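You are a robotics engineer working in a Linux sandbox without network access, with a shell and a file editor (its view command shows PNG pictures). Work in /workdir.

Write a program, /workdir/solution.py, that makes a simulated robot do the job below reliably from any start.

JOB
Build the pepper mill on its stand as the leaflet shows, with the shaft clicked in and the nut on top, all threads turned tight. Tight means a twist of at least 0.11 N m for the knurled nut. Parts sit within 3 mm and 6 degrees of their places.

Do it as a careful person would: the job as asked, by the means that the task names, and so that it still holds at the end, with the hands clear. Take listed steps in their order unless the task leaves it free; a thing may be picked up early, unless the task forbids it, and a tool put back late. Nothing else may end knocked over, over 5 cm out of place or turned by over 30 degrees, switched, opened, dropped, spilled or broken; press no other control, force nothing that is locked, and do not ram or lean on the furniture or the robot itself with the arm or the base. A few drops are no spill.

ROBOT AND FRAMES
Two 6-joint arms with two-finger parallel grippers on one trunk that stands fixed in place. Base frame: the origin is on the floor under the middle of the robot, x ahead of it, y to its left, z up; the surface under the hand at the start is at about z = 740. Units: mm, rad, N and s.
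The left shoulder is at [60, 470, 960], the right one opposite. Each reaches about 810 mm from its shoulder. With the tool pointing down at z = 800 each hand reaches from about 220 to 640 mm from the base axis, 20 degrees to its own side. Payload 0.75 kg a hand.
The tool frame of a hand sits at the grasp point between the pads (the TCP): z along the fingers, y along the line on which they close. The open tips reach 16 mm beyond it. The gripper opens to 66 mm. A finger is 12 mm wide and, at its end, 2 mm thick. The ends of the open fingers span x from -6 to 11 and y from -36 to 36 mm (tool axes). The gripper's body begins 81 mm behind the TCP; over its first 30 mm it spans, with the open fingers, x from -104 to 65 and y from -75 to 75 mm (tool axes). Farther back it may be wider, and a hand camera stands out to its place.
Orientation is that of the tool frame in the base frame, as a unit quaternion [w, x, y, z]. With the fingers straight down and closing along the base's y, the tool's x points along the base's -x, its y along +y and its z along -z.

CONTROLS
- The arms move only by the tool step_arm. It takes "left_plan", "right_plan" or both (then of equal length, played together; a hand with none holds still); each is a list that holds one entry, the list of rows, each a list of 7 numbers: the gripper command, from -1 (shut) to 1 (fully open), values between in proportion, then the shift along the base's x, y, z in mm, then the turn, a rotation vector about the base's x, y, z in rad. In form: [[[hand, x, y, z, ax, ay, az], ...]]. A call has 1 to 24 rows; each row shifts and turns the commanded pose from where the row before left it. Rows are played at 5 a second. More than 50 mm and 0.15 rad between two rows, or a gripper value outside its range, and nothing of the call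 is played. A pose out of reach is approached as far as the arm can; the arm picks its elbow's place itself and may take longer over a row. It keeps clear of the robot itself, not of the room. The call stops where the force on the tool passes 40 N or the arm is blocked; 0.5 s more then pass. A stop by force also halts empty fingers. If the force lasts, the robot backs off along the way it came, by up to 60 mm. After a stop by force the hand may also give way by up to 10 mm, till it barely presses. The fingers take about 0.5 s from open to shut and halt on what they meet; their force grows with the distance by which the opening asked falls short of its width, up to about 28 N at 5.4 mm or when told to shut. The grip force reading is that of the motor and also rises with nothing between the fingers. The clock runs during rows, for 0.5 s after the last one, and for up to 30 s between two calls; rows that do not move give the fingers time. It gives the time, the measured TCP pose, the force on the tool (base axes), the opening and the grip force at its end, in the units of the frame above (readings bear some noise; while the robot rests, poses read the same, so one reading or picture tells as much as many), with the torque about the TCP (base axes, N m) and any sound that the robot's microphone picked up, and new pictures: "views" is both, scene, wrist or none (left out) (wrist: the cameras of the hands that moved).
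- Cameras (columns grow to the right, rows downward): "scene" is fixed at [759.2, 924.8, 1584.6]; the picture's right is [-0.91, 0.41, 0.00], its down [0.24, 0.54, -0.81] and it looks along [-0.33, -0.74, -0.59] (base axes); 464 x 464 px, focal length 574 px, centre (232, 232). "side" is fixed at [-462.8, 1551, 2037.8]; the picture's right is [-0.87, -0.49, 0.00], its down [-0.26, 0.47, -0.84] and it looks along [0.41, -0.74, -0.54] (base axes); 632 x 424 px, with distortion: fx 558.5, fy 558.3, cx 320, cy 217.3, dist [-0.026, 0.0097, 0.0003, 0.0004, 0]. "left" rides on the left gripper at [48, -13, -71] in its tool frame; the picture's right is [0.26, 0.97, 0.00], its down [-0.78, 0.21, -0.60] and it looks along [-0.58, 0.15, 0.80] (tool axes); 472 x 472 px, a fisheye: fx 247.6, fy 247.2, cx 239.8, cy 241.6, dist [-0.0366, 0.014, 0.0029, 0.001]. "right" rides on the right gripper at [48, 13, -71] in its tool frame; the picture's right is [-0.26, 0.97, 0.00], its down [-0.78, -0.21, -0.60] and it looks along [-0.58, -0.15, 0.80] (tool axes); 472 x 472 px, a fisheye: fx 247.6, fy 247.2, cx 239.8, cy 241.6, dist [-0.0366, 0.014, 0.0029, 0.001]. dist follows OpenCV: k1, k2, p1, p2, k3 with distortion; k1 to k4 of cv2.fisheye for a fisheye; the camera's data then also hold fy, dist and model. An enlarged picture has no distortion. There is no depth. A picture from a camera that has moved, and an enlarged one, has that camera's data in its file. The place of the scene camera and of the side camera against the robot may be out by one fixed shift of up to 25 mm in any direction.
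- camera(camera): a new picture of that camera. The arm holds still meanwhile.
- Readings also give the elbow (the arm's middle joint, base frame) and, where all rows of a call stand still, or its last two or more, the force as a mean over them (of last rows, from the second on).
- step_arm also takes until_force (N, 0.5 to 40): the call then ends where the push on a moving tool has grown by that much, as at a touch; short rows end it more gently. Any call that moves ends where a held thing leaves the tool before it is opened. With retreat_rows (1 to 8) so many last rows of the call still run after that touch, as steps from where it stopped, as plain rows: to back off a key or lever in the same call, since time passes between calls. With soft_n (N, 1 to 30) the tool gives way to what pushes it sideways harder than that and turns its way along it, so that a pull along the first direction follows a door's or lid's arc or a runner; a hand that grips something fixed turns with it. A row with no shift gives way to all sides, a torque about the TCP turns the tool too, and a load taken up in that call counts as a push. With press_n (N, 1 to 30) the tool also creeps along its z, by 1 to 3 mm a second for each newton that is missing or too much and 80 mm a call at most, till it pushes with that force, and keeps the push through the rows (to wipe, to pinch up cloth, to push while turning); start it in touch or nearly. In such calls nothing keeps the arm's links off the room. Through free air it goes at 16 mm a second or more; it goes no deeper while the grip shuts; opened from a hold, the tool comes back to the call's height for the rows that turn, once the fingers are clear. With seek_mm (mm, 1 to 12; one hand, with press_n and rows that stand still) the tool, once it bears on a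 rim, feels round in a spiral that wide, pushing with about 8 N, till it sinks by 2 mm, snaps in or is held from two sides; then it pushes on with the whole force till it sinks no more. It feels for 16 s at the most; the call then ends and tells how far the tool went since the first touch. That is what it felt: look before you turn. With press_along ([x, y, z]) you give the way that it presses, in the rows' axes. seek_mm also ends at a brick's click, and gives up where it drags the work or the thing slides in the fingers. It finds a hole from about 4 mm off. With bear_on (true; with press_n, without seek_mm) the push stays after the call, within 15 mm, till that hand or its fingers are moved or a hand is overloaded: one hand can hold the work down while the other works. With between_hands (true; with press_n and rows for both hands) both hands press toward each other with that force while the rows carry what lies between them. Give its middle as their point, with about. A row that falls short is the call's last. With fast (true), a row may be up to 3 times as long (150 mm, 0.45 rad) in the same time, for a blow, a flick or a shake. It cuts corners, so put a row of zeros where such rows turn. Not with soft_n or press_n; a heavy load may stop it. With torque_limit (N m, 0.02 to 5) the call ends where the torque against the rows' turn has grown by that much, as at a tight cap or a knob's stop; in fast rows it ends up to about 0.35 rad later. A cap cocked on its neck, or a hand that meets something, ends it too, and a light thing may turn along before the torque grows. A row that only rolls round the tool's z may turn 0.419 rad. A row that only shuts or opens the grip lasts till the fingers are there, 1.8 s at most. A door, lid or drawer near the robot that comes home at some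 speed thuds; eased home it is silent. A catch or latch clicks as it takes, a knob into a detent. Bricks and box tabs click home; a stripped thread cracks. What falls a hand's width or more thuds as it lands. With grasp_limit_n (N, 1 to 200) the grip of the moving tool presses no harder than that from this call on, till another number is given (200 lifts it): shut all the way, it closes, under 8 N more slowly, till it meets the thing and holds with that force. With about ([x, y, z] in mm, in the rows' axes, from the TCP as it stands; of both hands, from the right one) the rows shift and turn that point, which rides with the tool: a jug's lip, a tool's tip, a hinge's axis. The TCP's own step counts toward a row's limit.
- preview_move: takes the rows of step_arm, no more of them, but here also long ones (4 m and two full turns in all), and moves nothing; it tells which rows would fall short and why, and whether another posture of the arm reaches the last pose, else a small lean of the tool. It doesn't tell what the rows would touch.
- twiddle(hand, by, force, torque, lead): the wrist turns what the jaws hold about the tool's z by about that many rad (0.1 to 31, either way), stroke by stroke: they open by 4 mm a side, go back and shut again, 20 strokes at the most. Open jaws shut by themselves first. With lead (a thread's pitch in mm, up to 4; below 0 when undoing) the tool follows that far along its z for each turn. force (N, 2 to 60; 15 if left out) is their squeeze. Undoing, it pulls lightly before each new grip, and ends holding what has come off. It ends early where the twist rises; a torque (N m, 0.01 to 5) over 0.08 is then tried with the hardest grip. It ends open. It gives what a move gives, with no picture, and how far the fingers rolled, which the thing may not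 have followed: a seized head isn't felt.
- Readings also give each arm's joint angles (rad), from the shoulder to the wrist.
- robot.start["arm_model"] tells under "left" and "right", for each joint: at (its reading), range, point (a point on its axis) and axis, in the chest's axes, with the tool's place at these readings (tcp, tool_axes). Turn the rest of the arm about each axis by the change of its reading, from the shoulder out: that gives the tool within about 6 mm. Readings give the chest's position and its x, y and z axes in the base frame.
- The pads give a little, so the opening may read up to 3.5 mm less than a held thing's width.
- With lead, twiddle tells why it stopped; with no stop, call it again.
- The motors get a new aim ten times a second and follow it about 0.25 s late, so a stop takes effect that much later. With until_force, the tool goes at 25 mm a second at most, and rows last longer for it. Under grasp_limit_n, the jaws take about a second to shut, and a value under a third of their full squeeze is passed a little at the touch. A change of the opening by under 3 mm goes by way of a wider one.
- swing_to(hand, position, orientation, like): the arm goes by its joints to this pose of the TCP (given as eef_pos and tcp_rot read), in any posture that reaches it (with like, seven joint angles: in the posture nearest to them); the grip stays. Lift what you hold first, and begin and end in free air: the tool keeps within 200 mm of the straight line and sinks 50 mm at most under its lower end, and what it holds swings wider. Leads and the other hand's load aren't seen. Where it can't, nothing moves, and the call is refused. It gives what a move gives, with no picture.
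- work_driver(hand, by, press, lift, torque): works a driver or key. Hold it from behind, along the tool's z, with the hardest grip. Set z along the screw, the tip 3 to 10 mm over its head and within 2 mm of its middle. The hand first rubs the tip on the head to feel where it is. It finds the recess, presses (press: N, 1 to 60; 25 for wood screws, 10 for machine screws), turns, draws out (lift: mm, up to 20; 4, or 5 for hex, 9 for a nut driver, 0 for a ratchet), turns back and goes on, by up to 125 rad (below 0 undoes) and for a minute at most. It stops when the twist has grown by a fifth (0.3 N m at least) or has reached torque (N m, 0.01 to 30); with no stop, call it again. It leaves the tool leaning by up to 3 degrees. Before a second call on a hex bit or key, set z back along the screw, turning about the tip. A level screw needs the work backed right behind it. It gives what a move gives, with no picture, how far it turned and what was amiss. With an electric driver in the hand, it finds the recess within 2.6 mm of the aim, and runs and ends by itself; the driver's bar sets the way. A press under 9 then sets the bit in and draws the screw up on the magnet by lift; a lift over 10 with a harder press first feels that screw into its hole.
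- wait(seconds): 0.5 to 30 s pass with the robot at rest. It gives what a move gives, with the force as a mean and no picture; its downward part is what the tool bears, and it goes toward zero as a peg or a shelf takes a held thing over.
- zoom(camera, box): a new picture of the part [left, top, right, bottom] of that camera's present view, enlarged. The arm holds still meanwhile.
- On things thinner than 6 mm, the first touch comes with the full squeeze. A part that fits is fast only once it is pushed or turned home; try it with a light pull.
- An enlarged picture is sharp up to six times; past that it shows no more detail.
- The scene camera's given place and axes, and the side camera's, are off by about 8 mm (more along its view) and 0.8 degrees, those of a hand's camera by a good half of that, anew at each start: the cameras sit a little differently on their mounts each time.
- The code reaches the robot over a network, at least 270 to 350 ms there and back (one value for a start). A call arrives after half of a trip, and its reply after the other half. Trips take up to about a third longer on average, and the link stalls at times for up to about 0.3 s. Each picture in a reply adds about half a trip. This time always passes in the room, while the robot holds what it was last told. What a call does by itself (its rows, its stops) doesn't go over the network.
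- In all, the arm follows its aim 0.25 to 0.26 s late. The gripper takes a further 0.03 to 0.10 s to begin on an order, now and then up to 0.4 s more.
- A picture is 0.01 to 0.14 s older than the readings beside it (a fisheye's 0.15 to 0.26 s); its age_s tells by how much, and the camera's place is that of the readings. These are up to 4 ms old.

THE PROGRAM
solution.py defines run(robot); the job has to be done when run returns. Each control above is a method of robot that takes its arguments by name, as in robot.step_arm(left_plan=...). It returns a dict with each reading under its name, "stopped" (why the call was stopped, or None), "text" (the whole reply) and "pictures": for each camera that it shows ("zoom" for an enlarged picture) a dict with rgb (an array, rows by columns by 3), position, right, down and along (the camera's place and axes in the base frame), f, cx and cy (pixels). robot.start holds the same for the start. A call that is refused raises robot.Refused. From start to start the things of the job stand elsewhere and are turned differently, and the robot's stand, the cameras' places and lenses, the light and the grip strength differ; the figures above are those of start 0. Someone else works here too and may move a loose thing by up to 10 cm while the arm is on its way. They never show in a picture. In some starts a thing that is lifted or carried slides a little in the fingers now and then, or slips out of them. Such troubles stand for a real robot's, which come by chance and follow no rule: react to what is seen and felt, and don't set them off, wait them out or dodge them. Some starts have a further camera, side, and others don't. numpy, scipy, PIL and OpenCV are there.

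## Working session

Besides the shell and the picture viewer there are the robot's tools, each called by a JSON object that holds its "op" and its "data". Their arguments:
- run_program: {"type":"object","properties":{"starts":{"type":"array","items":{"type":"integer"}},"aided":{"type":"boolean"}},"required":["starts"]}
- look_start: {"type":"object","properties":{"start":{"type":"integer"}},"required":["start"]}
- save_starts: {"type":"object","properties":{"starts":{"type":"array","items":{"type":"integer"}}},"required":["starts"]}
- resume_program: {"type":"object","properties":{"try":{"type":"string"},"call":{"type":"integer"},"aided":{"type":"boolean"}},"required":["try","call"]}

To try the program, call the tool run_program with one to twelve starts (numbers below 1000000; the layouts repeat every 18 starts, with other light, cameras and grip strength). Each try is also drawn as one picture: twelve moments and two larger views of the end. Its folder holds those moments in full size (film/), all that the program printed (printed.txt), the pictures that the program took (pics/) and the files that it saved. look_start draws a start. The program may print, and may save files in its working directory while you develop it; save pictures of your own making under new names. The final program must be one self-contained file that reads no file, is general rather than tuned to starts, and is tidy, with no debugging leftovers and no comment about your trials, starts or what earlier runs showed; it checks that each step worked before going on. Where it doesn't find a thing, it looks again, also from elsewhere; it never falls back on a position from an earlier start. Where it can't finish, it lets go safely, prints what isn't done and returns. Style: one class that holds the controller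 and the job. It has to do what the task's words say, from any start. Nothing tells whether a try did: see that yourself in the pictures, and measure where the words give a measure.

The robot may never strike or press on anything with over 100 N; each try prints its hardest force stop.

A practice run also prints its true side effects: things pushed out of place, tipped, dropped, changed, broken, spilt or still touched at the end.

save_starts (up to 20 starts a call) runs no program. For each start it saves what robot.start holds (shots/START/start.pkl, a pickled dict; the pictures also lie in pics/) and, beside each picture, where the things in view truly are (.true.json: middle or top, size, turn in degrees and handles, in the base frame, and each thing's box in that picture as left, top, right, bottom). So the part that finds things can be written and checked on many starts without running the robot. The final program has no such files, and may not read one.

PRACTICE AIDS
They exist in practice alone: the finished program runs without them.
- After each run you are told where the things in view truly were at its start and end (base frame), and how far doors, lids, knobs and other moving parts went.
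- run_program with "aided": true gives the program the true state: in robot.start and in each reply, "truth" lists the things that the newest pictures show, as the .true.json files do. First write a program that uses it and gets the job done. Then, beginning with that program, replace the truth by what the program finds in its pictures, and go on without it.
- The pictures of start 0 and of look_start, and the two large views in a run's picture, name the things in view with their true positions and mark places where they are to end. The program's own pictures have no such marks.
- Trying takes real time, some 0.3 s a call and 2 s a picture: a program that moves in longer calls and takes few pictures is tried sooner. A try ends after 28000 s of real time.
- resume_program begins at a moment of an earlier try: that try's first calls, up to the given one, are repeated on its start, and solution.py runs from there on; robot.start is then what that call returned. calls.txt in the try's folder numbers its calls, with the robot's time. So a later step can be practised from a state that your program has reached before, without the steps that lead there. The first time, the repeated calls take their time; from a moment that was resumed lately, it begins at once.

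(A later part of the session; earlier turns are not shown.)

```bash
cd /workdir && cat src/c_shape.py src/d_parts.py
```

```text
# ------------------------------------------------------------------ shapes and their edges

GRAIN = 0.25
RING = np.linspace(0, 2 * np.pi, 64, endpoint=False)
# A finger's corners, from its pad outward, and the planes that bound it.
FINGER = np.array([[x, y, z] for z, xs, ys in ((16.5, (-6.5, 11.5), (0, 3.5)), (-62, (-20, 29), (0, 26)))
                   for x in xs for y in ys])
FINGER_PLANES = np.unique(ConvexHull(FINGER).equations.round(4), axis=0)


def revolved(r, z, angle):
    return np.stack(np.broadcast_arrays(r * np.cos(angle), r * np.sin(angle), z), -1)


def square(width, z, depth=None):
    """The corners of a closed level rectangle round the axis."""
    x, y = width / 2, (depth or width) / 2
    return [(x, y, z), (-x, y, z), (-x, -y, z), (x, -y, z), (x, y, z)]


def solid(outline, wires=(), plain=(), clear=False):
    """A turned part from its half section (r, z; counter-clockwise), with straight edges (wires) added.

    Sides of the section listed in plain hide what lies behind them but show no edge of their own.
    """
    outline = np.reshape(outline, (-1, 2)).astype(float)
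    sides = np.roll(outline, -1, 0) - outline
    normals = unit(sides[:, ::-1] * [1, -1])
    sharp = (normals * np.roll(normals, 1, 0)).sum(1) < 0.82
    blended = unit(normals + np.roll(normals, 1, 0))
    skin = []
    for k, side in enumerate(sides):
        if k not in plain and max(outline[k, 0], outline[k, 0] + side[0]) > 0:
            ends = [normals[k] if sharp[n] else blended[n] for n in (k, (k + 1) % len(sides))]
            share = np.linspace(0, 1, int(np.linalg.norm(side) / np.clip(outline[:, 0].max() / 10, 0.6, 2)) + 2)[:, None]
            skin.append(np.hstack([outline[k] + share * side, unit(ends[0] * (1 - share) + ends[1] * share),
                                   k + 0 * share]))
    edges, tangents = [np.zeros((0, 3))], [np.zeros((0, 3))]
    for k, (r, z) in enumerate(outline):
        if sharp[k] and r > 0 and not {k, (k - 1) % len(sides)} & set(plain):
            around = RING[::1 if r > 9 else 2]
            edges.append(revolved(r, z, around))
            tangents.append(revolved(1, 0, around + np.pi / 2))
    for wire in wires:
        for a, b in itertools.pairwise(np.array(wire, float)):
            count = int(np.clip(np.linalg.norm(b - a) / 1.2, 2, 40))
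            edges.append(a + (b - a) * np.linspace(0.12, 0.88, count)[:, None])
            tangents.append(np.tile(unit(b - a), (count, 1)))
    radius, height = outline.max(0)
    section = np.zeros((int(height / GRAIN) + 6, int(radius / GRAIN) + 4), np.uint8)
    cv2.fillPoly(section, [np.round((outline / GRAIN + [0, 2]) * 16).astype(np.int32)], 1, shift=4)
    section = cv2.erode(section, np.ones((5, 5))).astype(bool) & (not clear)
    return SimpleNamespace(outline=outline, radius=radius, height=height, section=section, wired=len(wires) > 0,
                           skin=np.vstack(skin + [np.zeros((0, 5))]), edges=np.vstack(edges),
                           tangents=np.vstack(tangents))


def hidden_by(shape, frame, points, eye):
    """Which points the shape hides from the eye."""
    local, eye = apply(inverse(frame), points), apply(inverse(frame), eye)
    rays = unit(eye - local)
    top = (shape.height * (rays[:, 2] > 0) - local[:, 2]) / (rays[:, 2] + 1e-9)
    flat = (rays[:, :2] ** 2).sum(1) + 1e-9
    nearest = -(local[:, :2] * rays[:, :2]).sum(1) / flat
    chord = np.sqrt(np.maximum(nearest ** 2 - ((local[:, :2] ** 2).sum(1) - shape.radius ** 2) / flat, 0))
    first = np.maximum.reduce([nearest - chord, top - shape.height / (np.abs(rays[:, 2]) + 1e-9), 0 * top + 0.6])
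    last = np.maximum(np.minimum(nearest + chord, top), first)
    steps = first[:, None] + (last - first)[:, None] * np.linspace(0, 1, 28) ** 1.5
    x, y, z = (local[:, k, None] + rays[:, k, None] * steps for k in range(3))
    rows, columns = shape.section.shape
    return shape.section[np.clip(z / GRAIN + 2.5, 0, rows - 1).astype(int),
                         np.minimum(np.sqrt(x * x + y * y) / GRAIN + 0.5, columns - 1).astype(int)].any(1)


def behind_fingers(view, points):
    """Which points the fingers of the hand that took the view hide."""
    back = inverse(view["tool"])
    local, eye = apply(back, points), apply(back, view["frame"][:3, 3])
    hidden = np.zeros(local.shape[:-1], bool)
    for side in (1, -1):
        normals = FINGER_PLANES[:, :3] * [1, side, 1]
        levels = FINGER_PLANES[:, 3] - FINGER_PLANES[:, 1] * (view["opening"] / 2 + 0.3)
        near, far = normals @ eye + levels, local @ normals.T + levels
        cut = near / (near - far + 1e-9)
        hidden |= np.where(far < near, cut, 0).max(-1) < np.where(far >= near, cut, 1).min(-1).clip(max=1)
    return hidden


def in_picture(view, pixels, border=3):
    return ((pixels > border) & (pixels < np.array(view["rgb"].shape[1::-1]) - 1 - border)).all(-1)


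def in_sight(view, points):
    """Which points the view shows, clear of the fingers and of what they hold."""
    flat = np.reshape(points, (-1, 3))
    clear = in_picture(view, project(view, flat)) & ~behind_fingers(view, flat)
    for shape, frame in view.get("blockers", ()):
        clear &= ~hidden_by(shape, frame, flat, view["frame"][:3, 3])
    return clear.reshape(np.shape(points)[:-1])


def free_pixels(view):
    """A mask of the pixels that show the room and not the hand."""
    rows, columns = view["rgb"].shape[:2]
    rays = bearings(view, np.dstack(np.meshgrid(np.arange(2, columns, 4), np.arange(2, rows, 4))))
    points = apply(view["frame"], rays * 300)
    free = ~behind_fingers(view, points) & (apply(inverse(view["tool"]), points)[..., 2] > 0) & (rays[..., 2] > 0.45)
    return cv2.resize(cv2.erode(free.astype(np.uint8), np.ones((7, 7))), (columns, rows),
                      interpolation=cv2.INTER_NEAREST)


def contour(shape, eye):
    """Points where the shape's skin turns away from the eye, and their tangents, in its own frame."""
    r, z, out, up, side = shape.skin.T
    distance, bearing = np.hypot(eye[0], eye[1]) + 1e-6, np.arctan2(eye[1], eye[0])
    level = up * (eye[2] - z) - out * r
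    cosine = -level / (out * distance + 1e-9)
    rows = np.flatnonzero(np.abs(cosine) < 1)
    facing = level[:, None] + out[:, None] * distance * np.cos(RING)
    k, n = np.nonzero((facing[:-1] * facing[1:] < 0) & (side[:-1] == side[1:])[:, None])
    share = (facing[k, n] / (facing[k, n] - facing[k + 1, n]))[:, None]
    spots = np.vstack([shape.skin[rows], shape.skin[rows], shape.skin[k] * (1 - share) + shape.skin[k + 1] * share])
    angles = bearing + np.r_[np.arccos(cosine[rows]), -np.arccos(cosine[rows]), RING[n]]
    points = revolved(spots[:, 0], spots[:, 1], angles)
    return points, unit(np.cross(revolved(spots[:, 2], spots[:, 3], angles), eye - points))


def visible_edges(shape, frame, view):
    """The edges that the view should show: points (base frame), their pixels and their normals there."""
    eye = view["frame"][:3, 3]
    points, tangents = contour(shape, apply(inverse(frame), eye))
    points = apply(frame, np.vstack([points, shape.edges]))
    tangents = np.vstack([tangents, shape.tangents]) @ frame[:3, :3].T
    keep = in_sight(view, points) & (np.abs((unit(points - eye) * tangents).sum(1)) < 0.97)
    keep[keep] = ~hidden_by(shape, frame, points[keep], eye)
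    points, pixels = points[keep], project(view, points[keep])
    along = unit(project(view, points + 0.05 * tangents[keep]) - pixels)
    return points, pixels, along[:, ::-1] * [1, -1]


# ------------------------------------------------------------------ fitting shapes to pictures


def redrawn(view, key, draw, factor=1.0):
    """The view with its picture changed by draw, and scaled by the factor."""
    if key not in view:
        view[key] = {k: v for k, v in view.items() if isinstance(k, str) and k not in ("slopes", "maps")}
        view[key].update({k: view[k] * factor for k in ("f", "fy", "cx", "cy") if k in view}, rgb=draw(view["rgb"]))
    return view[key]


def shrunk(view, point, size):
    """The view at about so many mm a pixel at this point."""
    factor = 2 ** (round(3 * np.log2(pixel_size(view, point) / size)) / 3)
    return view if factor > 0.75 else redrawn(view, ("shrunk", factor), lambda rgb: cv2.resize(
        rgb, None, fx=factor, fy=factor, interpolation=cv2.INTER_AREA), factor)


def slopes_of(view):
    """The colour gradients of a view, in units of what counts as a faint edge."""
    if "slopes" not in view:
        tone = cv2.GaussianBlur(np.log(view["rgb"].astype(np.float32) + 30), (0, 0), 1.0)
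        slopes = [cv2.Sobel(tone, -1, n, 1 - n) for n in (1, 0)]
        faint = 2.5 * np.median(np.sqrt(sum((s * s).sum(-1) for s in slopes))) + 0.03
        view["slopes"] = [s / np.float32(faint) for s in slopes]
    return view["slopes"]


def edge_strength(by_x, by_y, nx, ny):
    """How surely (0 to 1) the gradients belong to an edge with this normal."""
    power = ((by_x * nx + by_y * ny) ** 2).sum(-1) - 2 * ((by_y * nx - by_x * ny) ** 2).sum(-1)
    return np.maximum(power, 0)


def edge_pull(view, pixels, normals, reach):
    """For each edge point, how far along its normal (pixels) the picture's edge lies, and how surely."""
    steps = np.arange(-int(2.5 * reach) - 2, int(2.5 * reach) + 3)
    spots = pixels[:, None] + steps[:, None] * normals[:, None]
    power = edge_strength(*(sample(s, spots) for s in slopes_of(view)), *normals.T[:, :, None, None])
    before, here, after = (np.sqrt(power[:, k:power.shape[1] - 2 + k]) for k in range(3))
    peak = (here > before) & (here >= after)
    offset = steps[1:-1] + peak * (after - before) / (4 * here - 2 * before - 2 * after + 1e-6)
    weight = peak * here ** 2 / (1 + here ** 2) * np.exp(-0.5 * (offset / reach) ** 2)
    sure = weight.max(1)
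    weight = weight * np.sqrt(here)
    return (weight * offset).sum(1) / (weight.sum(1) + 1e-9), sure


def pixel_size(view, point):
    return np.linalg.norm(point - view["frame"][:3, 3], axis=-1) / view["f"]


def fit(shape, frame, views, prior=None, reaches=(1.6, 1.2, 0.9, 0.7, 0.5, 0.4, 0.3, 0.3), slack=0.002):
    """Moves the frame till the shape's edges lie on those of the views, whose aim may be out by slack (rad).

    The prior gives, for a frame, its misfits in units of their tolerance. The search reaches so many mm,
    round by round. Gives the frame and the share of its edges that the views bear out.
    """
    probes = np.diag([0.05, 0.05, 0.05, 0.002, 0.002, 0.002])
    stiffness = np.repeat([1 / (slack * view["f"]) ** 2 for view in views], 2)
    aims, shares = np.zeros(len(stiffness)), []
    for reach in reaches:
        normal, pull = np.diag(np.r_[0.01, 0.01, 0.01, 8, 8, 8, stiffness]), np.r_[np.zeros(6), -stiffness * aims]
        moves = np.array([nudged(frame, probe) for probe in probes])
        shares = []
        for n, view in enumerate(views):
            points, pixels, normals = visible_edges(shape, frame, view)
            if len(points) < 12:
                continue
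            size = pixel_size(view, points.mean(0))
            offset, sure = edge_pull(view, pixels + aims[2 * n:2 * n + 2], normals, max(reach / size, 0.9))
            slope = np.zeros((len(points), len(pull)))
            moved = project(view, apply(moves @ inverse(frame), points)) - pixels
            slope[:, :6] = (moved * normals).sum(-1).T / np.diag(probes)
            slope[:, 6 + 2 * n:8 + 2 * n] = normals
            weight = sure * min(1, 60 / len(points)) / (0.2 + (0.15 / size) ** 2)
            normal += slope.T @ (slope * weight[:, None])
            pull += 1.4 * slope.T @ (weight * offset)
            shares.append(sure)
        if prior is not None:
            misfit = np.atleast_1d(prior(frame))
            slope = (np.array([np.atleast_1d(prior(move)) for move in moves]) - misfit).T / np.diag(probes)
            normal[:6, :6] += slope.T @ slope
            pull[:6] -= slope.T @ misfit
        step = np.linalg.solve(normal, pull)
        frame, aims = nudged(frame, step[:6]), aims + step[6:]
    return frame, float(np.concatenate(shares).mean()) if shares else 0.0


def edge_maps(view):
    """For eight directions of the normal, how near each pixel lies to such an edge."""
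    if "maps" not in view:
        maps = []
        for angle in np.arange(8, dtype=np.float32) * np.float32(np.pi / 8):
            power = edge_strength(*slopes_of(view), np.cos(angle), np.sin(angle))
            strength = power / (0.6 + power)
            maps.append(strength - 0.8 * cv2.GaussianBlur(strength, (0, 0), 6))
        view["maps"] = np.array(maps)
    return view["maps"]


def sweep(shape, frame, views, shifts, doubt=30):
    """How well the views bear out the shape's edges at each of these shifts of the frame.

    So many edge points (doubt) are counted as missing, so that a pose that shows more edges wins.
    """
    total, count = np.zeros(len(shifts)), 0
    middle = apply(frame, [0, 0, shape.height / 2 if shape.height < 100 else 20])
    for view in views:
        _, pixels, normals = visible_edges(shape, frame, view)
        maps, every = edge_maps(view), len(pixels) // 110 + 1
        pixels, normals = pixels[::every], normals[::every]
        moved = np.rint(project(view, middle + shifts) - project(view, middle)).astype(np.int32)
        pixels = np.rint(pixels).astype(np.int32)
        layer = np.rint(np.arctan2(normals[:, 1], normals[:, 0]) * 8 / np.pi).astype(np.int32) % 8
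        rows, columns = maps.shape[1:]
        start = (layer * rows + pixels[:, 1]) * columns + pixels[:, 0]
        total += maps.take(start[:, None] + (moved[:, 1] * columns + moved[:, 0]), mode="clip").sum(0) * every
        count += len(pixels) * every
    return total / (count + doubt)


# ------------------------------------------------------------------ the parts

TABLE = 740.0
BOARD = 10.0
SOCKET = [16.7, 5, 20.8, 5, 20.8, 0]
ROD = 5.2


def spigot(z):
    return [20.3, z, 20.3, z + 4, 19.3, z + 5, 16.7, z + 5]


SHAPES = {
    "stand": solid([0, 0, 89, 0, 89, 22, 0, 22], [square(15.2, 22), square(138.5, 22, 108.5)], (0, 1, 2), True),
    "shaft": solid([0, 0, 7, 0, 7, 12, 26, 12, 26, 16, 9, 16, 6.5, 30, 2.6, 30, 2.6, 205, 2.5, 205, 2.5, 219,
                    1.6, 220, 0, 220],
                   [[(x, y, z), (x, y, z + 35)] for x, y, _ in square(ROD, 0)[:4] for z in range(30, 205, 35)]
                   + [square(ROD, 205)], (1, 6, 7, 8)),
    "ring": solid([9.5, 0.9, 12, 0, 13.5, 0, 16, 0.9, 16, 13.1, 13.5, 14, 12, 14, 9.5, 13.1]),
    "spring": solid([4.5, 0.7, 5.7, 0.7, 5.7, 21, 4.5, 21]),
    "foot": solid([16.7, 0, 27.8, 0, 28.2, 4, 28.2, 25, 27.4, 32, 25.7, 35, 23.7, 36] + spigot(36)),
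    "band": solid(SOCKET + [26, 0, 27.3, 2.5, 27.8, 7, 27.3, 11, 25.8, 13.6] + spigot(14)),
    "waist": solid(SOCKET + [26.6, 0, 23.4, 10, 22.3, 22.5, 23.1, 35, 25.7, 45] + spigot(45)),
    "window": solid(SOCKET + [26.8, 0, 26.8, 24, 20.3, 24, 20.3, 29, 16.7, 29], clear=True),
    "shoulder": solid(SOCKET + [26.7, 0, 27.7, 5, 28.1, 10, 27.5, 18, 25.4, 26, 23.2, 29, 21.3, 30, 17.7, 30,
                                16.7, 29]),
    "bush": solid([4.1, 0, 15.6, 0, 15.6, 8, 19.5, 8, 19.5, 15.3, 18, 16, 4.1, 16]),
    "plate": solid([2.8, 0, 13, 0, 13, 3, 7, 3, 7, 11.6, 5.5, 12, 2.8, 12], [square(5.7, 12), square(5.7, 0)], (6,)),
    "head": solid([4, 5, 14, 5, 14, 0, 20, 0, 24.3, 4.5, 26.9, 12, 27.9, 19, 27.2, 27.5, 24.6, 34, 20.4, 40,
                   14, 44.3, 9, 46, 4, 46]),
    "nut": solid([2.7, 1.2, 3.8, 0, 7, 0, 7, 3.8, 10.8, 3.8, 10.8, 12.8, 10, 13.2, 9, 16.2, 4.6, 17.6, 0, 18,
                  0, 12, 2.7, 12]),
}
# The order of the leaflet, and how high each part sits on the shaft (the shaft: on the stand).
SEATS = {"shaft": 10, "ring": 16, "spring": 30, "foot": 16, "band": 52, "waist": 66, "window": 111,
         "shoulder": 135, "bush": 157, "plate": 173, "head": 165, "nut": 211}
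BOARD_EDGES = solid([0, 0, 175, 0, 175, BOARD, 0, BOARD], [square(300, BOARD, 180)], (0, 1, 2), True)
BLOCK_EDGES = solid([0, 0, 40, 0, 40, 12, 0, 12], [square(56, 12), square(15.2, 12)], (0, 1, 2), True)
# What stands on the works board: place, half width and height.
BOARD_FITTINGS = ((103, 43, 28, 12), (104, -42, 2, 12), (-94, -48, 3, 12))

# Brightness, redness and blueness of each part against the table, and the edge score of a good match.
LOOKS = {
    "stand": (-0.35, -0.2, 0.25, 0.5), "shaft": (-0.15, -0.15, 0.17, 0.33), "ring": (0.2, -0.1, 0.18, 0.5),
    "spring": (-0.2, -0.08, 0.12, 0.35), "foot": (-0.5, 0.05, 0.05, 0.3), "band": (0.25, -0.03, -0.03, 0.32),
    "waist": (-0.5, 0.4, -0.2, 0.3), "window": (0.3, -0.07, 0.07, 0.2), "shoulder": (-0.45, 0.18, 0.3, 0.38),
    "bush": (-0.75, -0.15, 0.2, 0.5), "plate": (-0.2, 0.1, -0.65, 0.47), "head": (-0.3, 0.4, -0.22, 0.48),
    "nut": (-0.1, -0.1, 0.12, 0.4)}
DISTINCT = ("stand", "ring", "waist", "shoulder", "bush", "plate", "head")
COLOUR_SPREAD = np.array([0.35, 0.11, 0.12])
```

```bash
cd /workdir && cat src/e_find.py
```

```text
# ------------------------------------------------------------------ finding the parts


def middle_of(shape, frame):
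    return apply(frame, [0, 0, min(shape.height / 2, 25)])


def lowest(shape, frame):
    """The height of the part's lowest point; of a long part, that of its heavy end."""
    r, z = shape.outline[shape.outline[:, 1] < 60].T
    return (frame[2, 3] + z * frame[2, 2] - r * np.hypot(*frame[2, :2])).min()


def resting_poses(name):
    """Lists of the ways in which a part may rest, its middle over the origin: the likely ones first."""
    shape = SHAPES[name]

    def ways(tilts, bearings, floors, yaws=(0,)):
        frames = []
        for tilt, bearing, floor, yaw in itertools.product(tilts, RING[::64 // bearings], floors, yaws):
            frame = spin(2, bearing) @ spin(1, np.radians(tilt)) @ spin(2, np.radians(yaw))
            frames.append(shift(*-middle_of(shape, frame)[:2], TABLE + floor - lowest(shape, frame)) @ frame)
        return frames

    if name == "stand":
        return [ways([0], 1, [0], range(0, 180, 4))]
    standing = ways([0], 1, [0, BOARD])
    if name == "shaft":
        return [standing, ways([93, 100, 108], 64, [0]) + ways([95], 64, [BOARD]) + ways([25, 50], 32, [0])]
    if name == "spring":
        return [standing, ways([90], 32, [0, BOARD])]
    slopes = np.degrees(np.arcsin(np.minimum(BOARD / shape.radius * np.array([0.6, 0.9]), 0.7)))
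    return [standing + ways(slopes, 8, [0]) + ways([180], 1, [0, BOARD]),
            ways([90], 16, [0, BOARD]) + ways(180 - slopes, 8, [0])]


def at_rest(shape, frame):
    """The misfit of a part against the table or the board under it."""
    low = lowest(shape, frame) - TABLE
    return (low - BOARD * (low > BOARD / 2)) / 2.5


def level_at(height):
    """The prior for a thing that lies flat at this height."""
    return lambda frame: np.r_[(frame[2, 3] - height) / 1.5, frame[:2, 2] / 0.002]


def near(expected, distance, angle):
    """The prior for a thing within so many mm and rad of the expected pose."""
    return lambda frame: gap(expected, frame) / np.r_[np.ones(3) * distance, np.ones(3) * angle]


def best_views(views, spot, count):
    """The views that show this spot most sharply."""
    around = spot + revolved(25, 0, RING[::16])
    views = [view for view in views if in_sight(view, around).sum() >= 3]
    return sorted(views, key=lambda view: pixel_size(view, spot))[:count]


def locate(name, spot, views, frames, within, coarse=1.4):
    """The best fit of a part near the spot, starting from these poses. Gives its score and its frame."""
    shape = SHAPES[name]
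    steps = np.arange(-within, within + 0.1, coarse)
    shifts = np.array([(x, y, 0) for x in steps for y in steps if np.hypot(x, y) <= within + 0.1])
    small = [shrunk(view, spot, coarse) for view in views]
    guesses = []
    for frame in frames:
        frame = shift(spot[0], spot[1]) @ frame
        scores = sweep(shape, frame, small, shifts)
        guesses.append((scores.max(), shift(*shifts[scores.argmax()]) @ frame))
    results = []
    for _, frame in sorted(guesses, key=lambda guess: -guess[0])[:3]:
        frame, _ = fit(shape, frame, views, lambda f: at_rest(shape, f), (1.8, 1.4, 1.0, 0.7, 0.5))
        results.append((sweep(shape, frame, views, np.zeros((1, 3)))[0], frame))
    return max(results, key=lambda result: result[0])


def evidence(shape, frame, views):
    """How much of the shape's edges the views show, each allowed a small error of its aim."""
    total = 0.0
    for view in views:
        view = shrunk(view, frame[:3, 3], 0.25)
        steps = np.arange(-2, 3) * max(pixel_size(view, frame[:3, 3]), 0.25)
        nearby = np.array([(x, y, 0) for x in steps for y in steps]) @ view["frame"][:3, :3].T
        total += sweep(shape, frame, [view], nearby, 100).max()
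    return total / len(views)


def best_turn(shape, frame, views, prior):
    """Finds how a part with a square hole or rod is turned about its axis."""
    frames = [frame @ spin(2, yaw) for yaw in np.radians(np.arange(-45, 45, 7.5))]
    frames.sort(key=lambda frame: -evidence(shape, frame, views))
    frames = [fit(shape, frame, views, prior, (0.7, 0.5, 0.4, 0.3, 0.3))[0] for frame in frames[:3]]
    return max(frames, key=lambda frame: evidence(shape, frame, views))


def ball(across, up, step):
    """Shifts on a grid, so far across and so far up and down."""
    steps = np.arange(-int(across / step), int(across / step) + 1) * step
    return np.array([(x, y, z) for x in steps for y in steps for z in np.linspace(-up, up, int(up / step * 1.3) + 1)
                     if np.hypot(x, y) <= across])


def search(shape, frames, views, shifts, size, prior, count):
    """Sweeps each pose over the views at so many mm a pixel and fits the best: (evidence, pose), best first."""
    small = [shrunk(view, middle_of(shape, frames[0]), size) for view in views]
    finer = [shrunk(view, middle_of(shape, frames[0]), size / 2) for view in views]
    guesses = []
    for frame in frames:
        scores = sweep(shape, frame, small, shifts, 150)
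        guesses.append((scores.max(), shift(*shifts[scores.argmax()]) @ frame))
    fits = [fit(shape, frame, finer, prior, np.array([2, 1.5, 1.1, 0.8, 0.6, 0.5]) * size)[0]
            for _, frame in sorted(guesses, key=lambda guess: -guess[0])[:count]]
    return sorted(((evidence(shape, frame, views), frame) for frame in fits), key=lambda result: -result[0])


def tipped(shape, frame, angles):
    """The pose, and the same tipped to all sides about the part's middle."""
    middle = shift(z=min(shape.height / 2, 25))
    return [frame] + [frame @ middle @ pose(turn=revolved(np.radians(angle), 0, bearing)) @ inverse(middle)
                      for angle in angles for bearing in RING[::8]]


def measure(name, guess, views, within=14.0):
    """The pose of a resting part from close views; it lies within so many mm of the guess."""
    shape, spot = SHAPES[name], middle_of(SHAPES[name], guess)
    size = float(np.clip(shape.radius / 16, 0.6, 0.9))
    frames = [guess] + [shift(*spot[:2]) @ frame for frame in sum(resting_poses(name), [])]

    def prior(frame):
        return at_rest(shape, frame)

    results, plain = [], views
    if name == "spring":
        views = [metal_in(view, spot) for view in views]
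    for attitude in range(3):
        group = [frame for frame in frames if round(lean_of(frame) / 90) == attitude]
        if group:
            _, frame = search(shape, group, views, ball(within, 4, 1.4 * size), size, prior, 6)[0]
            score, frame = search(shape, tipped(shape, frame, (6, 12)), views, ball(4, 4, size), 0.8 * size, prior, 3)[0]
            results.append((score * (1 if lean_of(frame) < 60 else 0.85), frame))
    frame = max(results, key=lambda result: result[0])[1]
    square_lean = 90 * round(lean_of(frame) / 90)
    squarely = abs(lean_of(frame) - square_lean) < (20 if name == "spring" else 2 if name == "shaft" else 5)

    def final_prior(f):
        return np.r_[prior(f), squarely * (f[2:3, 2] if square_lean == 90 else f[:2, 2]) / 0.004]

    frame, _ = fit(shape, frame, views if square_lean == 90 else plain, final_prior, (0.8, 0.6, 0.5, 0.4, 0.3, 0.3))
    return best_turn(shape, frame, views, final_prior) if name in KEYED else frame


def tones(view, pixels):
    """Brightness, redness and blueness of pixels, against those of the table."""
    tone = np.log(sample(view["rgb"], pixels) + 8.0) - view["wood"]
    return np.stack([tone[..., 1], tone[..., 0] - tone[..., 1], tone[..., 2] - tone[..., 1]], -1)


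def metal_in(view, point):
    """The view as a mask of grey metal, with the gaps between a coil's turns filled in."""
    def draw(rgb):
        tone = tones(view, np.dstack(np.indices(rgb.shape[:2])[::-1]))
        grey = np.clip((tone[..., 2] - tone[..., 1] - 0.08) / 0.2, 0, 1) * np.clip(2 * tone[..., 0] + 1.8, 0, 1)
        size = 2 * round(1.3 / pixel_size(view, point)) + 1
        grey = cv2.morphologyEx(grey, cv2.MORPH_CLOSE, cv2.getStructuringElement(cv2.MORPH_ELLIPSE, (size, size)))
        return np.dstack([80 + 50 * grey] * 3).astype(np.uint8)

    return redrawn(view, ("metal",), draw)


def colour_of(shape, frame, views):
    """The part's usual tones in the views."""
    r, z = shape.skin[:, :2].T if len(shape.skin) else (np.array([20.0, 35.0, 50.0]), np.full(3, shape.height))
    points = apply(frame, revolved(r[:, None], z[:, None], RING[::4]).reshape(-1, 3))
    found = [np.zeros((0, 3))]
    for view in views:
        seen = in_sight(view, points) & ~hidden_by(shape, frame, points, view["frame"][:3, 3])
        if seen.any():
            found.append(tones(view, project(view, points[seen])[None])[0])
    return np.median(np.vstack(found), axis=0) if len(found) > 1 else np.full(3, 9.0)


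def table_tone(view, tint=None):
    """The logarithm of the table's colour in this view; the tint is that of the camera's other views."""
    spots = np.dstack(np.meshgrid(np.arange(300, 700, 6), np.arange(-700, 700, 6), TABLE)).reshape(-1, 3)
    pixels = project(view, spots[in_sight(view, spots)])
    if len(pixels) < 200:
        pixels = np.argwhere(free_pixels(view))[::20, ::-1]
    tone = np.log(sample(view["rgb"], pixels[None, :30000])[0] + 8.0)
    chroma = tone - tone[:, 1:2]
    tint = np.median(chroma, axis=0) if tint is None else tint
    woody = np.argsort(np.abs(chroma - tint).sum(1))[:len(tone) // 4 + 1]
    return tint + np.median(tone[woody, 1])


def colour_miss(name, tone):
    return (((tone - LOOKS[name][:3]) / COLOUR_SPREAD) ** 2).sum(-1)


def match(name, frame, views):
    """How much the views show this part in this pose: about 1 where it is, 0 where it is not."""
    shape = SHAPES[name]
    nearby = np.array([(x, y, 0) for x in (-0.8, 0, 0.8) for y in (-0.8, 0, 0.8)])
    edges = np.mean([sweep(shape, frame, [view], nearby).max() for view in views[:1] + views])
    return edges / LOOKS[name][3] - 0.06 * colour_miss(name, colour_of(shape, frame, views))


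# ------------------------------------------------------------------ the map of the table

CELL = 2.0
CELLS = np.dstack(np.meshgrid(np.arange(170, 800, CELL), np.arange(-800, 800, CELL), TABLE + 5,
                              indexing="ij"))


def cell_of(points):
    cell = np.rint((np.asarray(points)[..., :2] - CELLS[0, 0, :2]) / CELL).astype(int)
    return np.clip(cell[..., 0], 0, CELLS.shape[0] - 1), np.clip(cell[..., 1], 0, CELLS.shape[1] - 1)


def disc(radius):
    size = 2 * int(round(radius / CELL)) + 1
    return cv2.getStructuringElement(cv2.MORPH_ELLIPSE, (size, size))


def on_map(view, image):
    """An image of the view's size laid on the table; NaN where the view shows none of it."""
    pixels = project(view, CELLS)
    laid = sample(image.astype(np.float32), pixels)
    laid[~(in_picture(view, pixels) & (sample(free_pixels(view), pixels) > 0))] = np.nan
    return laid


def table_tones(views):
    """The tones of each cell of the table, as most of the views show them."""
    layers = np.sort([on_map(view, tones(view, np.dstack(np.indices(view["rgb"].shape[:2])[::-1])))
                      for view in views], axis=0)
    middle = np.maximum(np.isfinite(layers).sum(0, keepdims=True) - 1, 0) // 2
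    return np.nan_to_num(np.take_along_axis(layers, middle, 0)[0], nan=3.0)


def box(frame, half_x, half_y, radius, height):
    """An obstacle: an upright prism on a rectangle that is rounded out by the radius."""
    corners = apply(frame, list(itertools.product(*[(-size, size) for size in (half_x + radius, half_y + radius)],
                                                  (0, height))))
    return SimpleNamespace(back=inverse(frame), half=(half_x, half_y), radius=radius, height=height,
                           low=corners.min(0), high=corners.max(0))


def distance_to(obstacle, points):
    local = apply(obstacle.back, points)
    x, y = (np.abs(local[..., k]) - obstacle.half[k] for k in range(2))
    beside = np.hypot(np.maximum(x, 0), np.maximum(y, 0)) + np.minimum(np.maximum(x, y), 0) - obstacle.radius
    return np.maximum(beside, np.abs(local[..., 2] - obstacle.height / 2) - obstacle.height / 2)


def find_boards(tone, views):
    """The frames of the two boards, which are paler and yellower than the table."""
    pale = 4 * (-tone[..., 1] - tone[..., 2]) + tone[..., 0]
    woody = (np.abs(tone[..., 1:]).max(-1) < 0.25) & (tone[..., 0] > -0.4)
    pale = np.where(woody, np.clip(pale, -0.3, 1.0), 0).astype(np.float32)
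    x, y = np.indices((201, 201)) * CELL - 100 * CELL
    yaws, scores, boards = np.radians(np.arange(0, 180, 2)), [], []
    for yaw in yaws:
        out = np.maximum(np.abs(x * np.cos(yaw) + y * np.sin(yaw)) - 150,
                         np.abs(y * np.cos(yaw) - x * np.sin(yaw)) - 90)
        kernel = np.where(np.abs(out) < 14, -np.sign(out), 0).astype(np.float32)
        scores.append(cv2.filter2D(pale, -1, kernel, borderType=cv2.BORDER_CONSTANT))
    scores = np.array(scores)
    for _ in range(2):
        k, i, j = np.unravel_index(scores.argmax(), scores.shape)
        scores[:, np.linalg.norm(CELLS - CELLS[i, j], axis=-1) < 200] = 0
        frame = shift(*CELLS[i, j, :2], TABLE) @ spin(2, yaws[k])
        boards.append(fit(BOARD_EDGES, frame, views, level_at(TABLE), (6, 5, 4, 3, 2, 1.5, 1))[0])
    return boards


def board_obstacles(boards, views):
    """Boxes for the boards and for the fittings of the one that shows the block."""
    nearby = np.array([(x, y, 0) for x in range(-4, 5) for y in range(-4, 5)])

    def shows_block(top):
        block = top @ shift(*BOARD_FITTINGS[0][:2])
        return sweep(BLOCK_EDGES, block, best_views(views, block[:3, 3], 2), nearby).max()

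    top = max((board @ shift(z=BOARD) @ spin(2, turn) for board in boards for turn in (0, np.pi)), key=shows_block)
    return ([box(board, 150, 90, 2, BOARD) for board in boards]
            + [box(top @ shift(x, y), half, half, 2, height) for x, y, half, height in BOARD_FITTINGS])


def table_map(views):
    """The table's cells, the boards, and the middles and heights of the large things on it."""
    tone = table_tones(views)
    wood = (np.abs(tone[..., 1:]).max(-1) < 0.14) & (tone[..., 0] > -0.7)
    broad = cv2.morphologyEx(wood.astype(np.uint8), cv2.MORPH_OPEN, disc(24))
    table = cv2.fillConvexPoly(np.zeros_like(broad), cv2.convexHull(cv2.findNonZero(broad)), 1)
    boards = board_obstacles(find_boards(tone, views), views)
    other = (~wood | (tone[..., 0] > 0.33)) & (cv2.erode(table, disc(6), borderValue=1) > 0)
    other = (other & (np.minimum(*(distance_to(board, CELLS) for board in boards[:2])) > 1)).astype(np.uint8)
    large = cv2.morphologyEx(cv2.morphologyEx(other, cv2.MORPH_CLOSE, disc(6)), cv2.MORPH_OPEN, disc(14))
    count, labels, facts, _ = cv2.connectedComponentsWithStats(large)
    heights, middles = np.zeros(table.shape, np.float32), []
    for n in range(1, count):
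        blob = labels == n
        if facts[n, cv2.CC_STAT_AREA] * CELL ** 2 > 6000:
            rise = 2.5 * CELL * ndimage.distance_transform_edt(blob) * blob[-12:].any()
            heights[blob] = np.minimum(45 + rise, 275)[blob]
            middles.append(CELLS[blob].mean(0))
    return SimpleNamespace(table=table > 0, boards=boards, heights=heights, middles=middles)


def ground_levels(ground, stand):
    """The height that the hand must stay above at each cell, apart from the parts and the boards."""
    heights = ground.heights * (distance_to(box(stand @ shift(z=-50), 70, 55, 25, 100), CELLS) > 0)
    table = cv2.dilate(ground.table.astype(np.uint8), disc(20))
    return np.where(table | (CELLS[..., 0] > 330), TABLE + cv2.dilate(heights, disc(14)), TABLE - 60)


def likely_spots(views, ground):
    """Places on the table that edges run round or crowd on, the clearest first."""
    clearness = np.zeros(CELLS.shape[:2], np.float32)
    for view in views:
        by_x, by_y = slopes_of(view)
        xx, xy, yy = [(a * b).sum(-1) * free_pixels(view) for a, b in ((by_x, by_x), (by_x, by_y), (by_y, by_y))]
        size = (view["frame"][2, 3] - TABLE - 20) / view["f"]
        y, x = np.indices((2 * int(32 / size) + 1,) * 2, np.float32) - int(32 / size)
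        radius, angle = np.hypot(x, y) * size, 2 * np.arctan2(y, x)

        def mean_over(field, inner, outer, wave=1.0):
            ring = (radius >= inner) & (radius < outer)
            return cv2.filter2D(field, -1, wave * ring / ring.sum(), borderType=cv2.BORDER_CONSTANT)

        strong, power = (xx + yy) / (4 + xx + yy), 0.25 + xx + yy
        responses = [mean_over(strong, 0, 8) - mean_over(strong, 14, 22)]
        for inner, outer, gain in ((3, 9, 0.8), (7, 20, 1.0), (15, 30, 1.4)):
            responses.append(gain * (mean_over((xx - yy) / power, inner, outer, np.cos(angle))
                                     + mean_over(2 * xy / power, inner, outer, np.sin(angle))))
        clearness = np.fmax(clearness, on_map(view, np.max(responses, axis=0)))
    clearness *= cv2.erode(ground.table.astype(np.uint8), disc(4)) & (ground.heights < 50)
    peaks = (clearness == cv2.dilate(clearness, disc(18))) & (clearness > 0.28)
    return CELLS[peaks][np.argsort(-clearness[peaks])][:45] + [0, 0, 10]


def sightings(name, spots, views, frames):
    """Matches of a part at those of the spots that show enough of its colour."""
    found = []
    patch = np.dstack(np.meshgrid(np.arange(-24, 25, 1.5), np.arange(-24, 25, 1.5), 0))
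    for spot in spots:
        near = best_views(views, spot, 3)
        if near:
            area = (colour_miss(name, tones(near[0], project(near[0], spot + patch))) < 4).sum() * 1.5 ** 2
            if area > min(0.6 * SHAPES[name].radius ** 2, 300):
                _, frame = locate(name, spot, near, frames, 22)
                found.append((match(name, frame, near), name, frame))
    return found


def covers(name, frame, spot, margin):
    """Whether the spot lies on this part, seen from above."""
    shape = SHAPES[name]
    reach = 52 if name == "stand" else shape.radius
    return np.linalg.norm((middle_of(shape, frame) - spot)[:2]) < reach + margin


def identify(names, spots, views, known):
    """Shares the spots out among the parts, the surest matches first. Gives each part's matches, best first."""
    taken, found = dict(known), []

    def vacant(spot, margin):
        return not any(covers(name, frame, spot, margin) for name, frame in taken.items())

    for group, stage, needed in ((DISTINCT, 0, 0.7), (DISTINCT, 1, 0.6), (names, 0, 0.8), (names, 1, 0.3)):
        for name in names:
            if name in group and name not in taken and stage < len(resting_poses(name)):
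                found += sightings(name, [s for s in spots if vacant(s, 3)], views, resting_poses(name)[stage])
        found.sort(key=lambda sighting: -sighting[0])
        for score, name, frame in found:
            if score > needed and name not in taken and vacant(middle_of(SHAPES[name], frame), 4):
                taken[name] = frame
    matches = {}
    for name in names:
        own = taken.pop(name, None)
        matches[name] = [(score, frame) for score, other, frame in found
                         if other == name and score > 0.3 and vacant(middle_of(SHAPES[name], frame), 4)]
        if own is not None:
            taken[name] = own
    return matches
```

```bash
cd /workdir && cat src/f_plan.py src/m_ctl.py
```

```text
# ------------------------------------------------------------------ grips and clearance

PAD_MIDDLE = np.array([2.5, 0.0, 6.0])
# Width where the pads take each part, the height of that place, and how far the tips may reach past it.
GRIPS = {"shaft": (ROD, 0, 0), "ring": (32, 9, 7), "spring": (12, 13, 11), "foot": (56.4, 22, 13),
         "band": (55.6, 7, 5), "waist": (48, 22, 14), "window": (53.6, 16, 12), "shoulder": (56.2, 10, 8),
         "bush": (39, 14, 5), "plate": (13.8, 9, 5), "head": (56, 18, 12), "nut": (21.8, 9, 7)}
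LEANS = (0, 12, 24, 34, 40, 42, 44, 46, 54, 62, 70, 80, 90, 100, 112, 124, 136, 146, 158, 170)
KEYED = ("shaft", "plate")
HOVER = 70.0


def opening_for(name):
    return min(2 * SHAPES[name].radius + 16, MAX_OPENING) if name != "shaft" else 30.0


def backed_off(name, tools, distance):
    """The hand on its way to a grip: above it, or behind it where the part is tall."""
    return tools @ shift(z=-distance) if name == "shaft" else shift(z=distance) @ tools


def hand_spheres(opening):
    """Rows of (x, y, z in the tool's frame, radius, doubt) that cover the hand."""
    share = np.array([0, 0.05, 0.11, 0.19, 0.3, 0.45, 0.6, 0.8, 1])[:, None, None]
    finger = FINGER[:4] * (1 - share) + FINGER[4:] * share + [0, opening / 2 + 1, 0]
    finger = np.vstack([finger.reshape(-1, 3), (finger[:, 1] + finger[:, 3]) / 2])
    rail = [(x, y, -95, 16) for x in (-12, 14) for y in np.linspace(-60, 60, 5)]
    lens = [(x, y, z, 0) for x, z in ((54, -66), (65, -81), (50, -96)) for y in np.linspace(-28, 28, 9)]
    housing = [(x, y, z, 0) for x, z in ((-104, -96), (-111, -117), (-84, -102), (-65, -109), (-72, -140))
               for y in (-22, 0, 22)]
    wrist = [(0, 0, z, 42) for z in (-135, -165, -200)]
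    return np.array([(x, side * y, z, 0, 1.5 - z / 33) for x, y, z in finger for side in (1, -1)]
                    + [(*sphere, 3.0) for sphere in rail + lens + housing + wrist])


def part_spheres(name, frame):
    """The same for a part at this pose in the tool's frame."""
    shape = SHAPES[name]
    r, z = shape.outline.T
    rims = revolved(r[r > 0.8 * shape.radius, None], z[r > 0.8 * shape.radius, None], RING[::8]).reshape(-1, 3)
    points = apply(frame, np.vstack([rims, revolved(0, np.linspace(0, shape.height, 12), 0)]))
    return np.hstack([points, np.tile([3.0, 2.0], (len(points), 1))])


def part_obstacles(name, frame):
    shape = SHAPES[name]
    if name == "stand":
        return [box(frame, 70, 55, 2, shape.height)]
    if name == "shaft":
        return [box(frame, 0, 0, 3.7, shape.height), box(frame, 0, 0, 11, 30), box(frame @ shift(z=12), 0, 0, 28, 4)]
    r, z = shape.outline.T
    return [box(frame, 0, 0, shape.radius + 2, z[r > 0.85 * shape.radius].max()),
            box(frame, 0, 0, 0.8 * shape.radius, shape.height)]


def grips_on(name):
    """The ways to hold a part, before turning about its axis: (cost, the tool's pose in the part's frame)."""
    _, height, bite = GRIPS[name]
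    ways = []
    for lean in sorted({sign * lean for lean in LEANS for sign in (1, -1)}):
        along, across = np.cos(np.radians(lean)), abs(np.sin(np.radians(lean)))
        to_tip = min(10.5 / max(abs(along), 0.01), 9.5 / max(across, 0.01))
        if name == "shaft":
            places = [(z / 60, z) for z in range(48, 200, 14)] if 40 <= abs(lean) <= 100 else []
        else:
            places = [(6 * (1 - share), height + (to_tip - share * bite) * np.clip(1.5 * along, -1, 1))
                      for share in (1, 0.8, 0.6)]
        for cost, z in places:
            ways.append((cost + 2 * (lean < 0), shift(z=z) @ hand_turn(0, lean) @ shift(*-PAD_MIDDLE)))
    return ways


def posture_cost(q):
    """How awkward these joint angles are; infinite where the arm cannot take them."""
    with np.errstate(invalid="ignore"):
        room = np.minimum(q - JOINT_LOW, JOINT_HIGH - q)
        cost = (np.exp((0.3 - room) / 0.1).sum(-1) * 0.3 + 3 * np.exp((0.55 - q[..., 2]) / 0.15)
                + 3 * np.exp((0.3 - np.abs(q[..., 4])) / 0.12) + 0.25 * q[..., 3] ** 2)
        return np.where(within_range(q) & (q[..., 2] > 0.42) & (np.abs(q[..., 4]) > 0.2), cost, np.inf)


# ------------------------------------------------------------------ the controller and the job

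SAFE_HEIGHT = 1040.0
PARK = np.array([-0.04, -0.38, 1.82, 0.0, 1.7, -0.04])
TOUR = np.array([
    [-0.61, -0.14, 1.78, 0.68, 1.46, 1.59], [0.25, -0.04, 1.92, 0.82, 0.53, 2.11],
    [0.49, 0.27, 1.35, 0.52, 1.12, 2.16], [0.83, 0.31, 1.28, 0.47, 1.23, 2.12],
    [0.29, 0.16, 1.27, 0.87, 1.68, 1.66], [0.81, -0.02, 1.43, -0.11, 1.34, 0.26],
    [0.92, 0.23, 1.23, 0.08, 1.61, -0.88], [1.08, 0.38, 1.23, -0.75, 1.8, -1.29],
    [0.56, 0.19, 1.35, -0.34, 1.65, -1.44], [0.18, -0.23, 1.76, -0.2, 1.73, -1.03],
    [0.18, -0.06, 1.52, 0.04, 1.6, -0.48]])


class Trouble(Exception):
    """A step did not work."""


class PepperMill:
    """Drives both arms, looks for the parts and builds the mill."""

    def __init__(self, robot):
        self.robot = robot
        self.reading = robot.start
        self.errors = {h: np.zeros(len(ERROR_SPREAD)) for h in HANDS}
        self.aim = {h: self.read_tool(h) for h in HANDS}
        self.drift = {h: np.zeros((2, 6)) for h in HANDS}
        self.grip = {h: 1.0 for h in HANDS}
        self.lens = {h: robot.start["pictures"][h] for h in HANDS}
        self.mount = {h: inverse(self.read_tool(h)) @ camera_frame(self.lens[h]) for h in HANDS}
        self.wood = {}
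        self.ground = None
        self.table_level = TABLE
        self.places = {}
        self.built = []
        self.held = None

    # -------------------------------------------------------------- readings

    def call(self, control, **arguments):
        reply = getattr(self.robot, control)(**arguments)
        if "left_eef_pos" in reply:
            self.reading = reply
        return reply

    def joints(self, hand):
        return np.delete(self.reading[hand + "_joint angles"], 2)

    def read_tool(self, hand):
        turn = Rotation.from_quat(np.roll(self.reading[hand + "_tcp_rot"], -1))
        return pose(self.reading[hand + "_eef_pos"], turn.as_rotvec())

    def opening(self, hand):
        return self.reading[hand + "_opening"]

    def tool_at(self, hand, q):
        """Where the fingers truly are when the joints read q."""
        return forward(hand, true_joints(hand, q, self.errors[hand]))

    def tool(self, hand):
        q = self.joints(hand)
        return self.tool_at(hand, q) @ inverse(forward(hand, q)) @ self.read_tool(hand)

    def joints_for(self, hand, tool, flip=None):
        """The joint readings at which the fingers truly are at these poses."""
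        flip = flip or (1 if self.joints(hand)[4] > 0 else -1)
        true = solve_joints(hand, tool, flip)
        return 2 * true - true_joints(hand, true, self.errors[hand])

    # -------------------------------------------------------------- moving

    def play(self, hand, aims, **options):
        """Commands these poses, one a row. Gives why the arm stopped short, if it did."""
        rows = []
        for aim in aims:
            step = gap(self.aim[hand], aim)
            count = int(max(np.linalg.norm(step[:3]) / 48, np.linalg.norm(step[3:]) / 0.145)) + 1
            rows += [[self.grip[hand], *(step / count).tolist()]] * count
            self.aim[hand] = aim
        for first in range(0, len(rows), 24):
            reply = self.call("step_arm", **{hand + "_plan": [rows[first:first + 24]]}, **options)
            if reply["stopped"]:
                self.aim[hand] = self.read_tool(hand)
                return reply["stopped"]
        return None

    def follow(self, hand, tools, free=True):
        """Leads the fingers through these poses, making up for each joint's sag and friction."""
        here = self.joints_for(hand, self.tool(hand))
        path = self.joints_for(hand, np.asarray(tools))
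        if not np.isfinite(path).all():
            raise Trouble("a pose is out of reach")
        read = solve_joints(hand, self.read_tool(hand), np.sign(here[4]))
        path = read + wrap(np.vstack([here, path]) - here)
        way = np.clip(np.diff(path, axis=0) / 0.0008, -1, 1)
        way = np.vstack([way[:1], way])
        middle, half = dead_band(hand, path)
        drift = self.drift[hand]
        command = path - middle + way * half - (drift[0] * (1 - way) + drift[1] * (1 + way)) / 2
        stopped = self.play(hand, forward(hand, command[0 if len(tools) > 1 else 1:]))
        if free and not stopped:
            miss = wrap(self.joints_for(hand, self.tool(hand)) - here - (path[-1] - read))
            drift += 0.6 * np.clip(miss, -0.015, 0.015) * np.maximum([-way[-1], way[-1]], 0)
        return stopped

    def line(self, hand, goal, stride=14.0, free=True):
        start = self.tool(hand)
        step = gap(start, goal)
        count = int(max(np.linalg.norm(step[:3]), 150 * np.linalg.norm(step[3:])) / stride) + 1
        return self.follow(hand, between(start, goal, count), free)

    def settle(self, hand, goal, within=0.8, point=(0, 0, 0), tries=7):
        """Closes in on the goal till the point (in the tool's frame) is within so many mm."""
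        for _ in range(tries):
            tool = self.tool(hand)
            miss = (apply(goal, point) - apply(tool, point)) * [1, 1, 0.6]
            if np.linalg.norm(miss) < within and np.linalg.norm(gap(tool, goal)[3:]) < 0.012:
                return True
            if self.line(hand, goal):
                break
        return False

    def swing(self, hand, q):
        """Goes straight by the joints to these readings."""
        start = self.joints(hand)
        count = int(np.abs((q - start) * [1.6, 1.6, 1.2, 0.7, 0.8, 0.4]).max()) + 1
        for leg in np.linspace(start, q, count + 1)[1:]:
            middle, half = dead_band(hand, leg)
            leg = leg - middle + half * np.clip((q - start) / 0.03, -1, 1)
            aim = forward(hand, leg)
            reply = self.call("swing_to", hand=hand, position=aim[:3, 3].tolist(),
                              orientation=np.roll(Rotation.from_matrix(aim[:3, :3]).as_quat(), 1).tolist(),
                              like=np.insert(leg, 2, 0).tolist())
            self.aim[hand] = self.read_tool(hand) if reply["stopped"] else aim
            if reply["stopped"]:
                return reply["stopped"]
        self.drift[hand] *= 0.5
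        return None

    def set_jaws(self, hand, opening, **options):
        self.grip[hand] = float(np.clip(2 * opening / MAX_OPENING - 1, -1, 1))
        self.play(hand, [self.aim[hand]] * 2, **options)
        return self.opening(hand)

    # -------------------------------------------------------------- looking

    def register(self, view):
        """Gives a view the true place of its camera and of its hand."""
        hand, q = view["hand"], view["q"]
        view["frame"] = true_camera(view, self.errors[hand])
        view["tool"] = view["frame"] @ inverse(self.eye(hand))
        view["wood"] = self.wood.get(hand)
        return view

    def eye(self, hand):
        """The camera's pose in the frame of the fingers."""
        return nudged(self.mount[hand], self.errors[hand][11:])

    def look(self, hand, points=None, margin=0.0):
        """A picture from this hand; enlarged to these points and so many mm round them, if given."""
        if points is None:
            view = dict(self.call("camera", camera=hand)["pictures"][hand])
        else:
            lens = dict(self.lens[hand], frame=self.tool(hand) @ self.eye(hand))
            points = np.reshape(points, (-1, 3))
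            around = (points[:, None] + margin * np.vstack([np.eye(3), -np.eye(3)])).reshape(-1, 3)
            pixels = project(lens, around)
            size = lens["rgb"].shape[0]
            half = np.clip(np.ptp(pixels, axis=0).max() / 2, 36, 150)
            middle = np.clip((pixels.min(0) + pixels.max(0)) / 2, half, size - half)
            box = [int(round(v)) for v in (*(middle - half), *(middle + half))]
            view = dict(self.call("zoom", camera=hand, box=box)["pictures"]["zoom"])
        view.update(hand=hand, q=self.joints(hand), read=camera_frame(view), opening=self.opening(hand))
        return self.register(view)

    def look_down(self, spot, margin, hands=HANDS):
        """An enlarged picture of the table round the spot, from a safe height."""
        target = np.array([spot[0], spot[1], TABLE + 10])
        rim = target + revolved(margin, 0, RING[::8])
        options = []
        for hand in hands:
            inward = unit((shoulder_of(hand) - target) * [1, 1, 0])
            for heading, lean, back in itertools.product(RING[::4], (8, 20, 32), (0, 60, 120, 180, 240)):
                tool = hand_turn(heading, lean)
                tool[:3, 3] = target + back * inward - apply(tool, self.eye(hand)[:3, 3])
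                tool[2, 3] = SAFE_HEIGHT
                q = self.joints_for(hand, tool, 1)
                if within_range(q) and q[4] > 0.4:
                    view = dict(self.lens[hand], tool=tool, frame=tool @ self.eye(hand), opening=self.opening(hand))
                    travel = np.abs(q - self.joints(hand)).sum()
                    options.append((back / 40 + 0.3 * travel - 20 * in_sight(view, rim).mean(), hand, q))
        if not options:
            raise Trouble("no view of the table at %.0f, %.0f" % tuple(spot[:2]))
        _, hand, q = min(options, key=lambda option: option[0])
        self.park(OTHER[hand])
        self.swing(hand, q)
        return self.look(hand, rim)

    def park(self, hand):
        if np.abs(self.joints(hand) - PARK).max() > 0.1:
            self.swing(hand, PARK)

    def calibrate(self):
        """Finds both arms' joint errors from pictures of the table taken in many postures."""
        views = []
        for hand in HANDS:
            self.play(hand, [shift(z=max(0, SAFE_HEIGHT + 20 - self.aim[hand][2, 3])) @ self.aim[hand]])
            self.park(hand)
        for hand in HANDS:
            for q in TOUR:
                self.swing(hand, q)
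                views.append(self.look(hand))
            self.park(hand)
        for view in views:
            view["free"] = free_pixels(view)
        self.errors, _, _, counts = adjust_arms(views, feature_tracks(views))
        for hand in HANDS:
            self.wood[hand] = np.median([table_tone(self.register(v)) for v in views if v["hand"] == hand], axis=0)
        return [self.register(view) for view in views]
```

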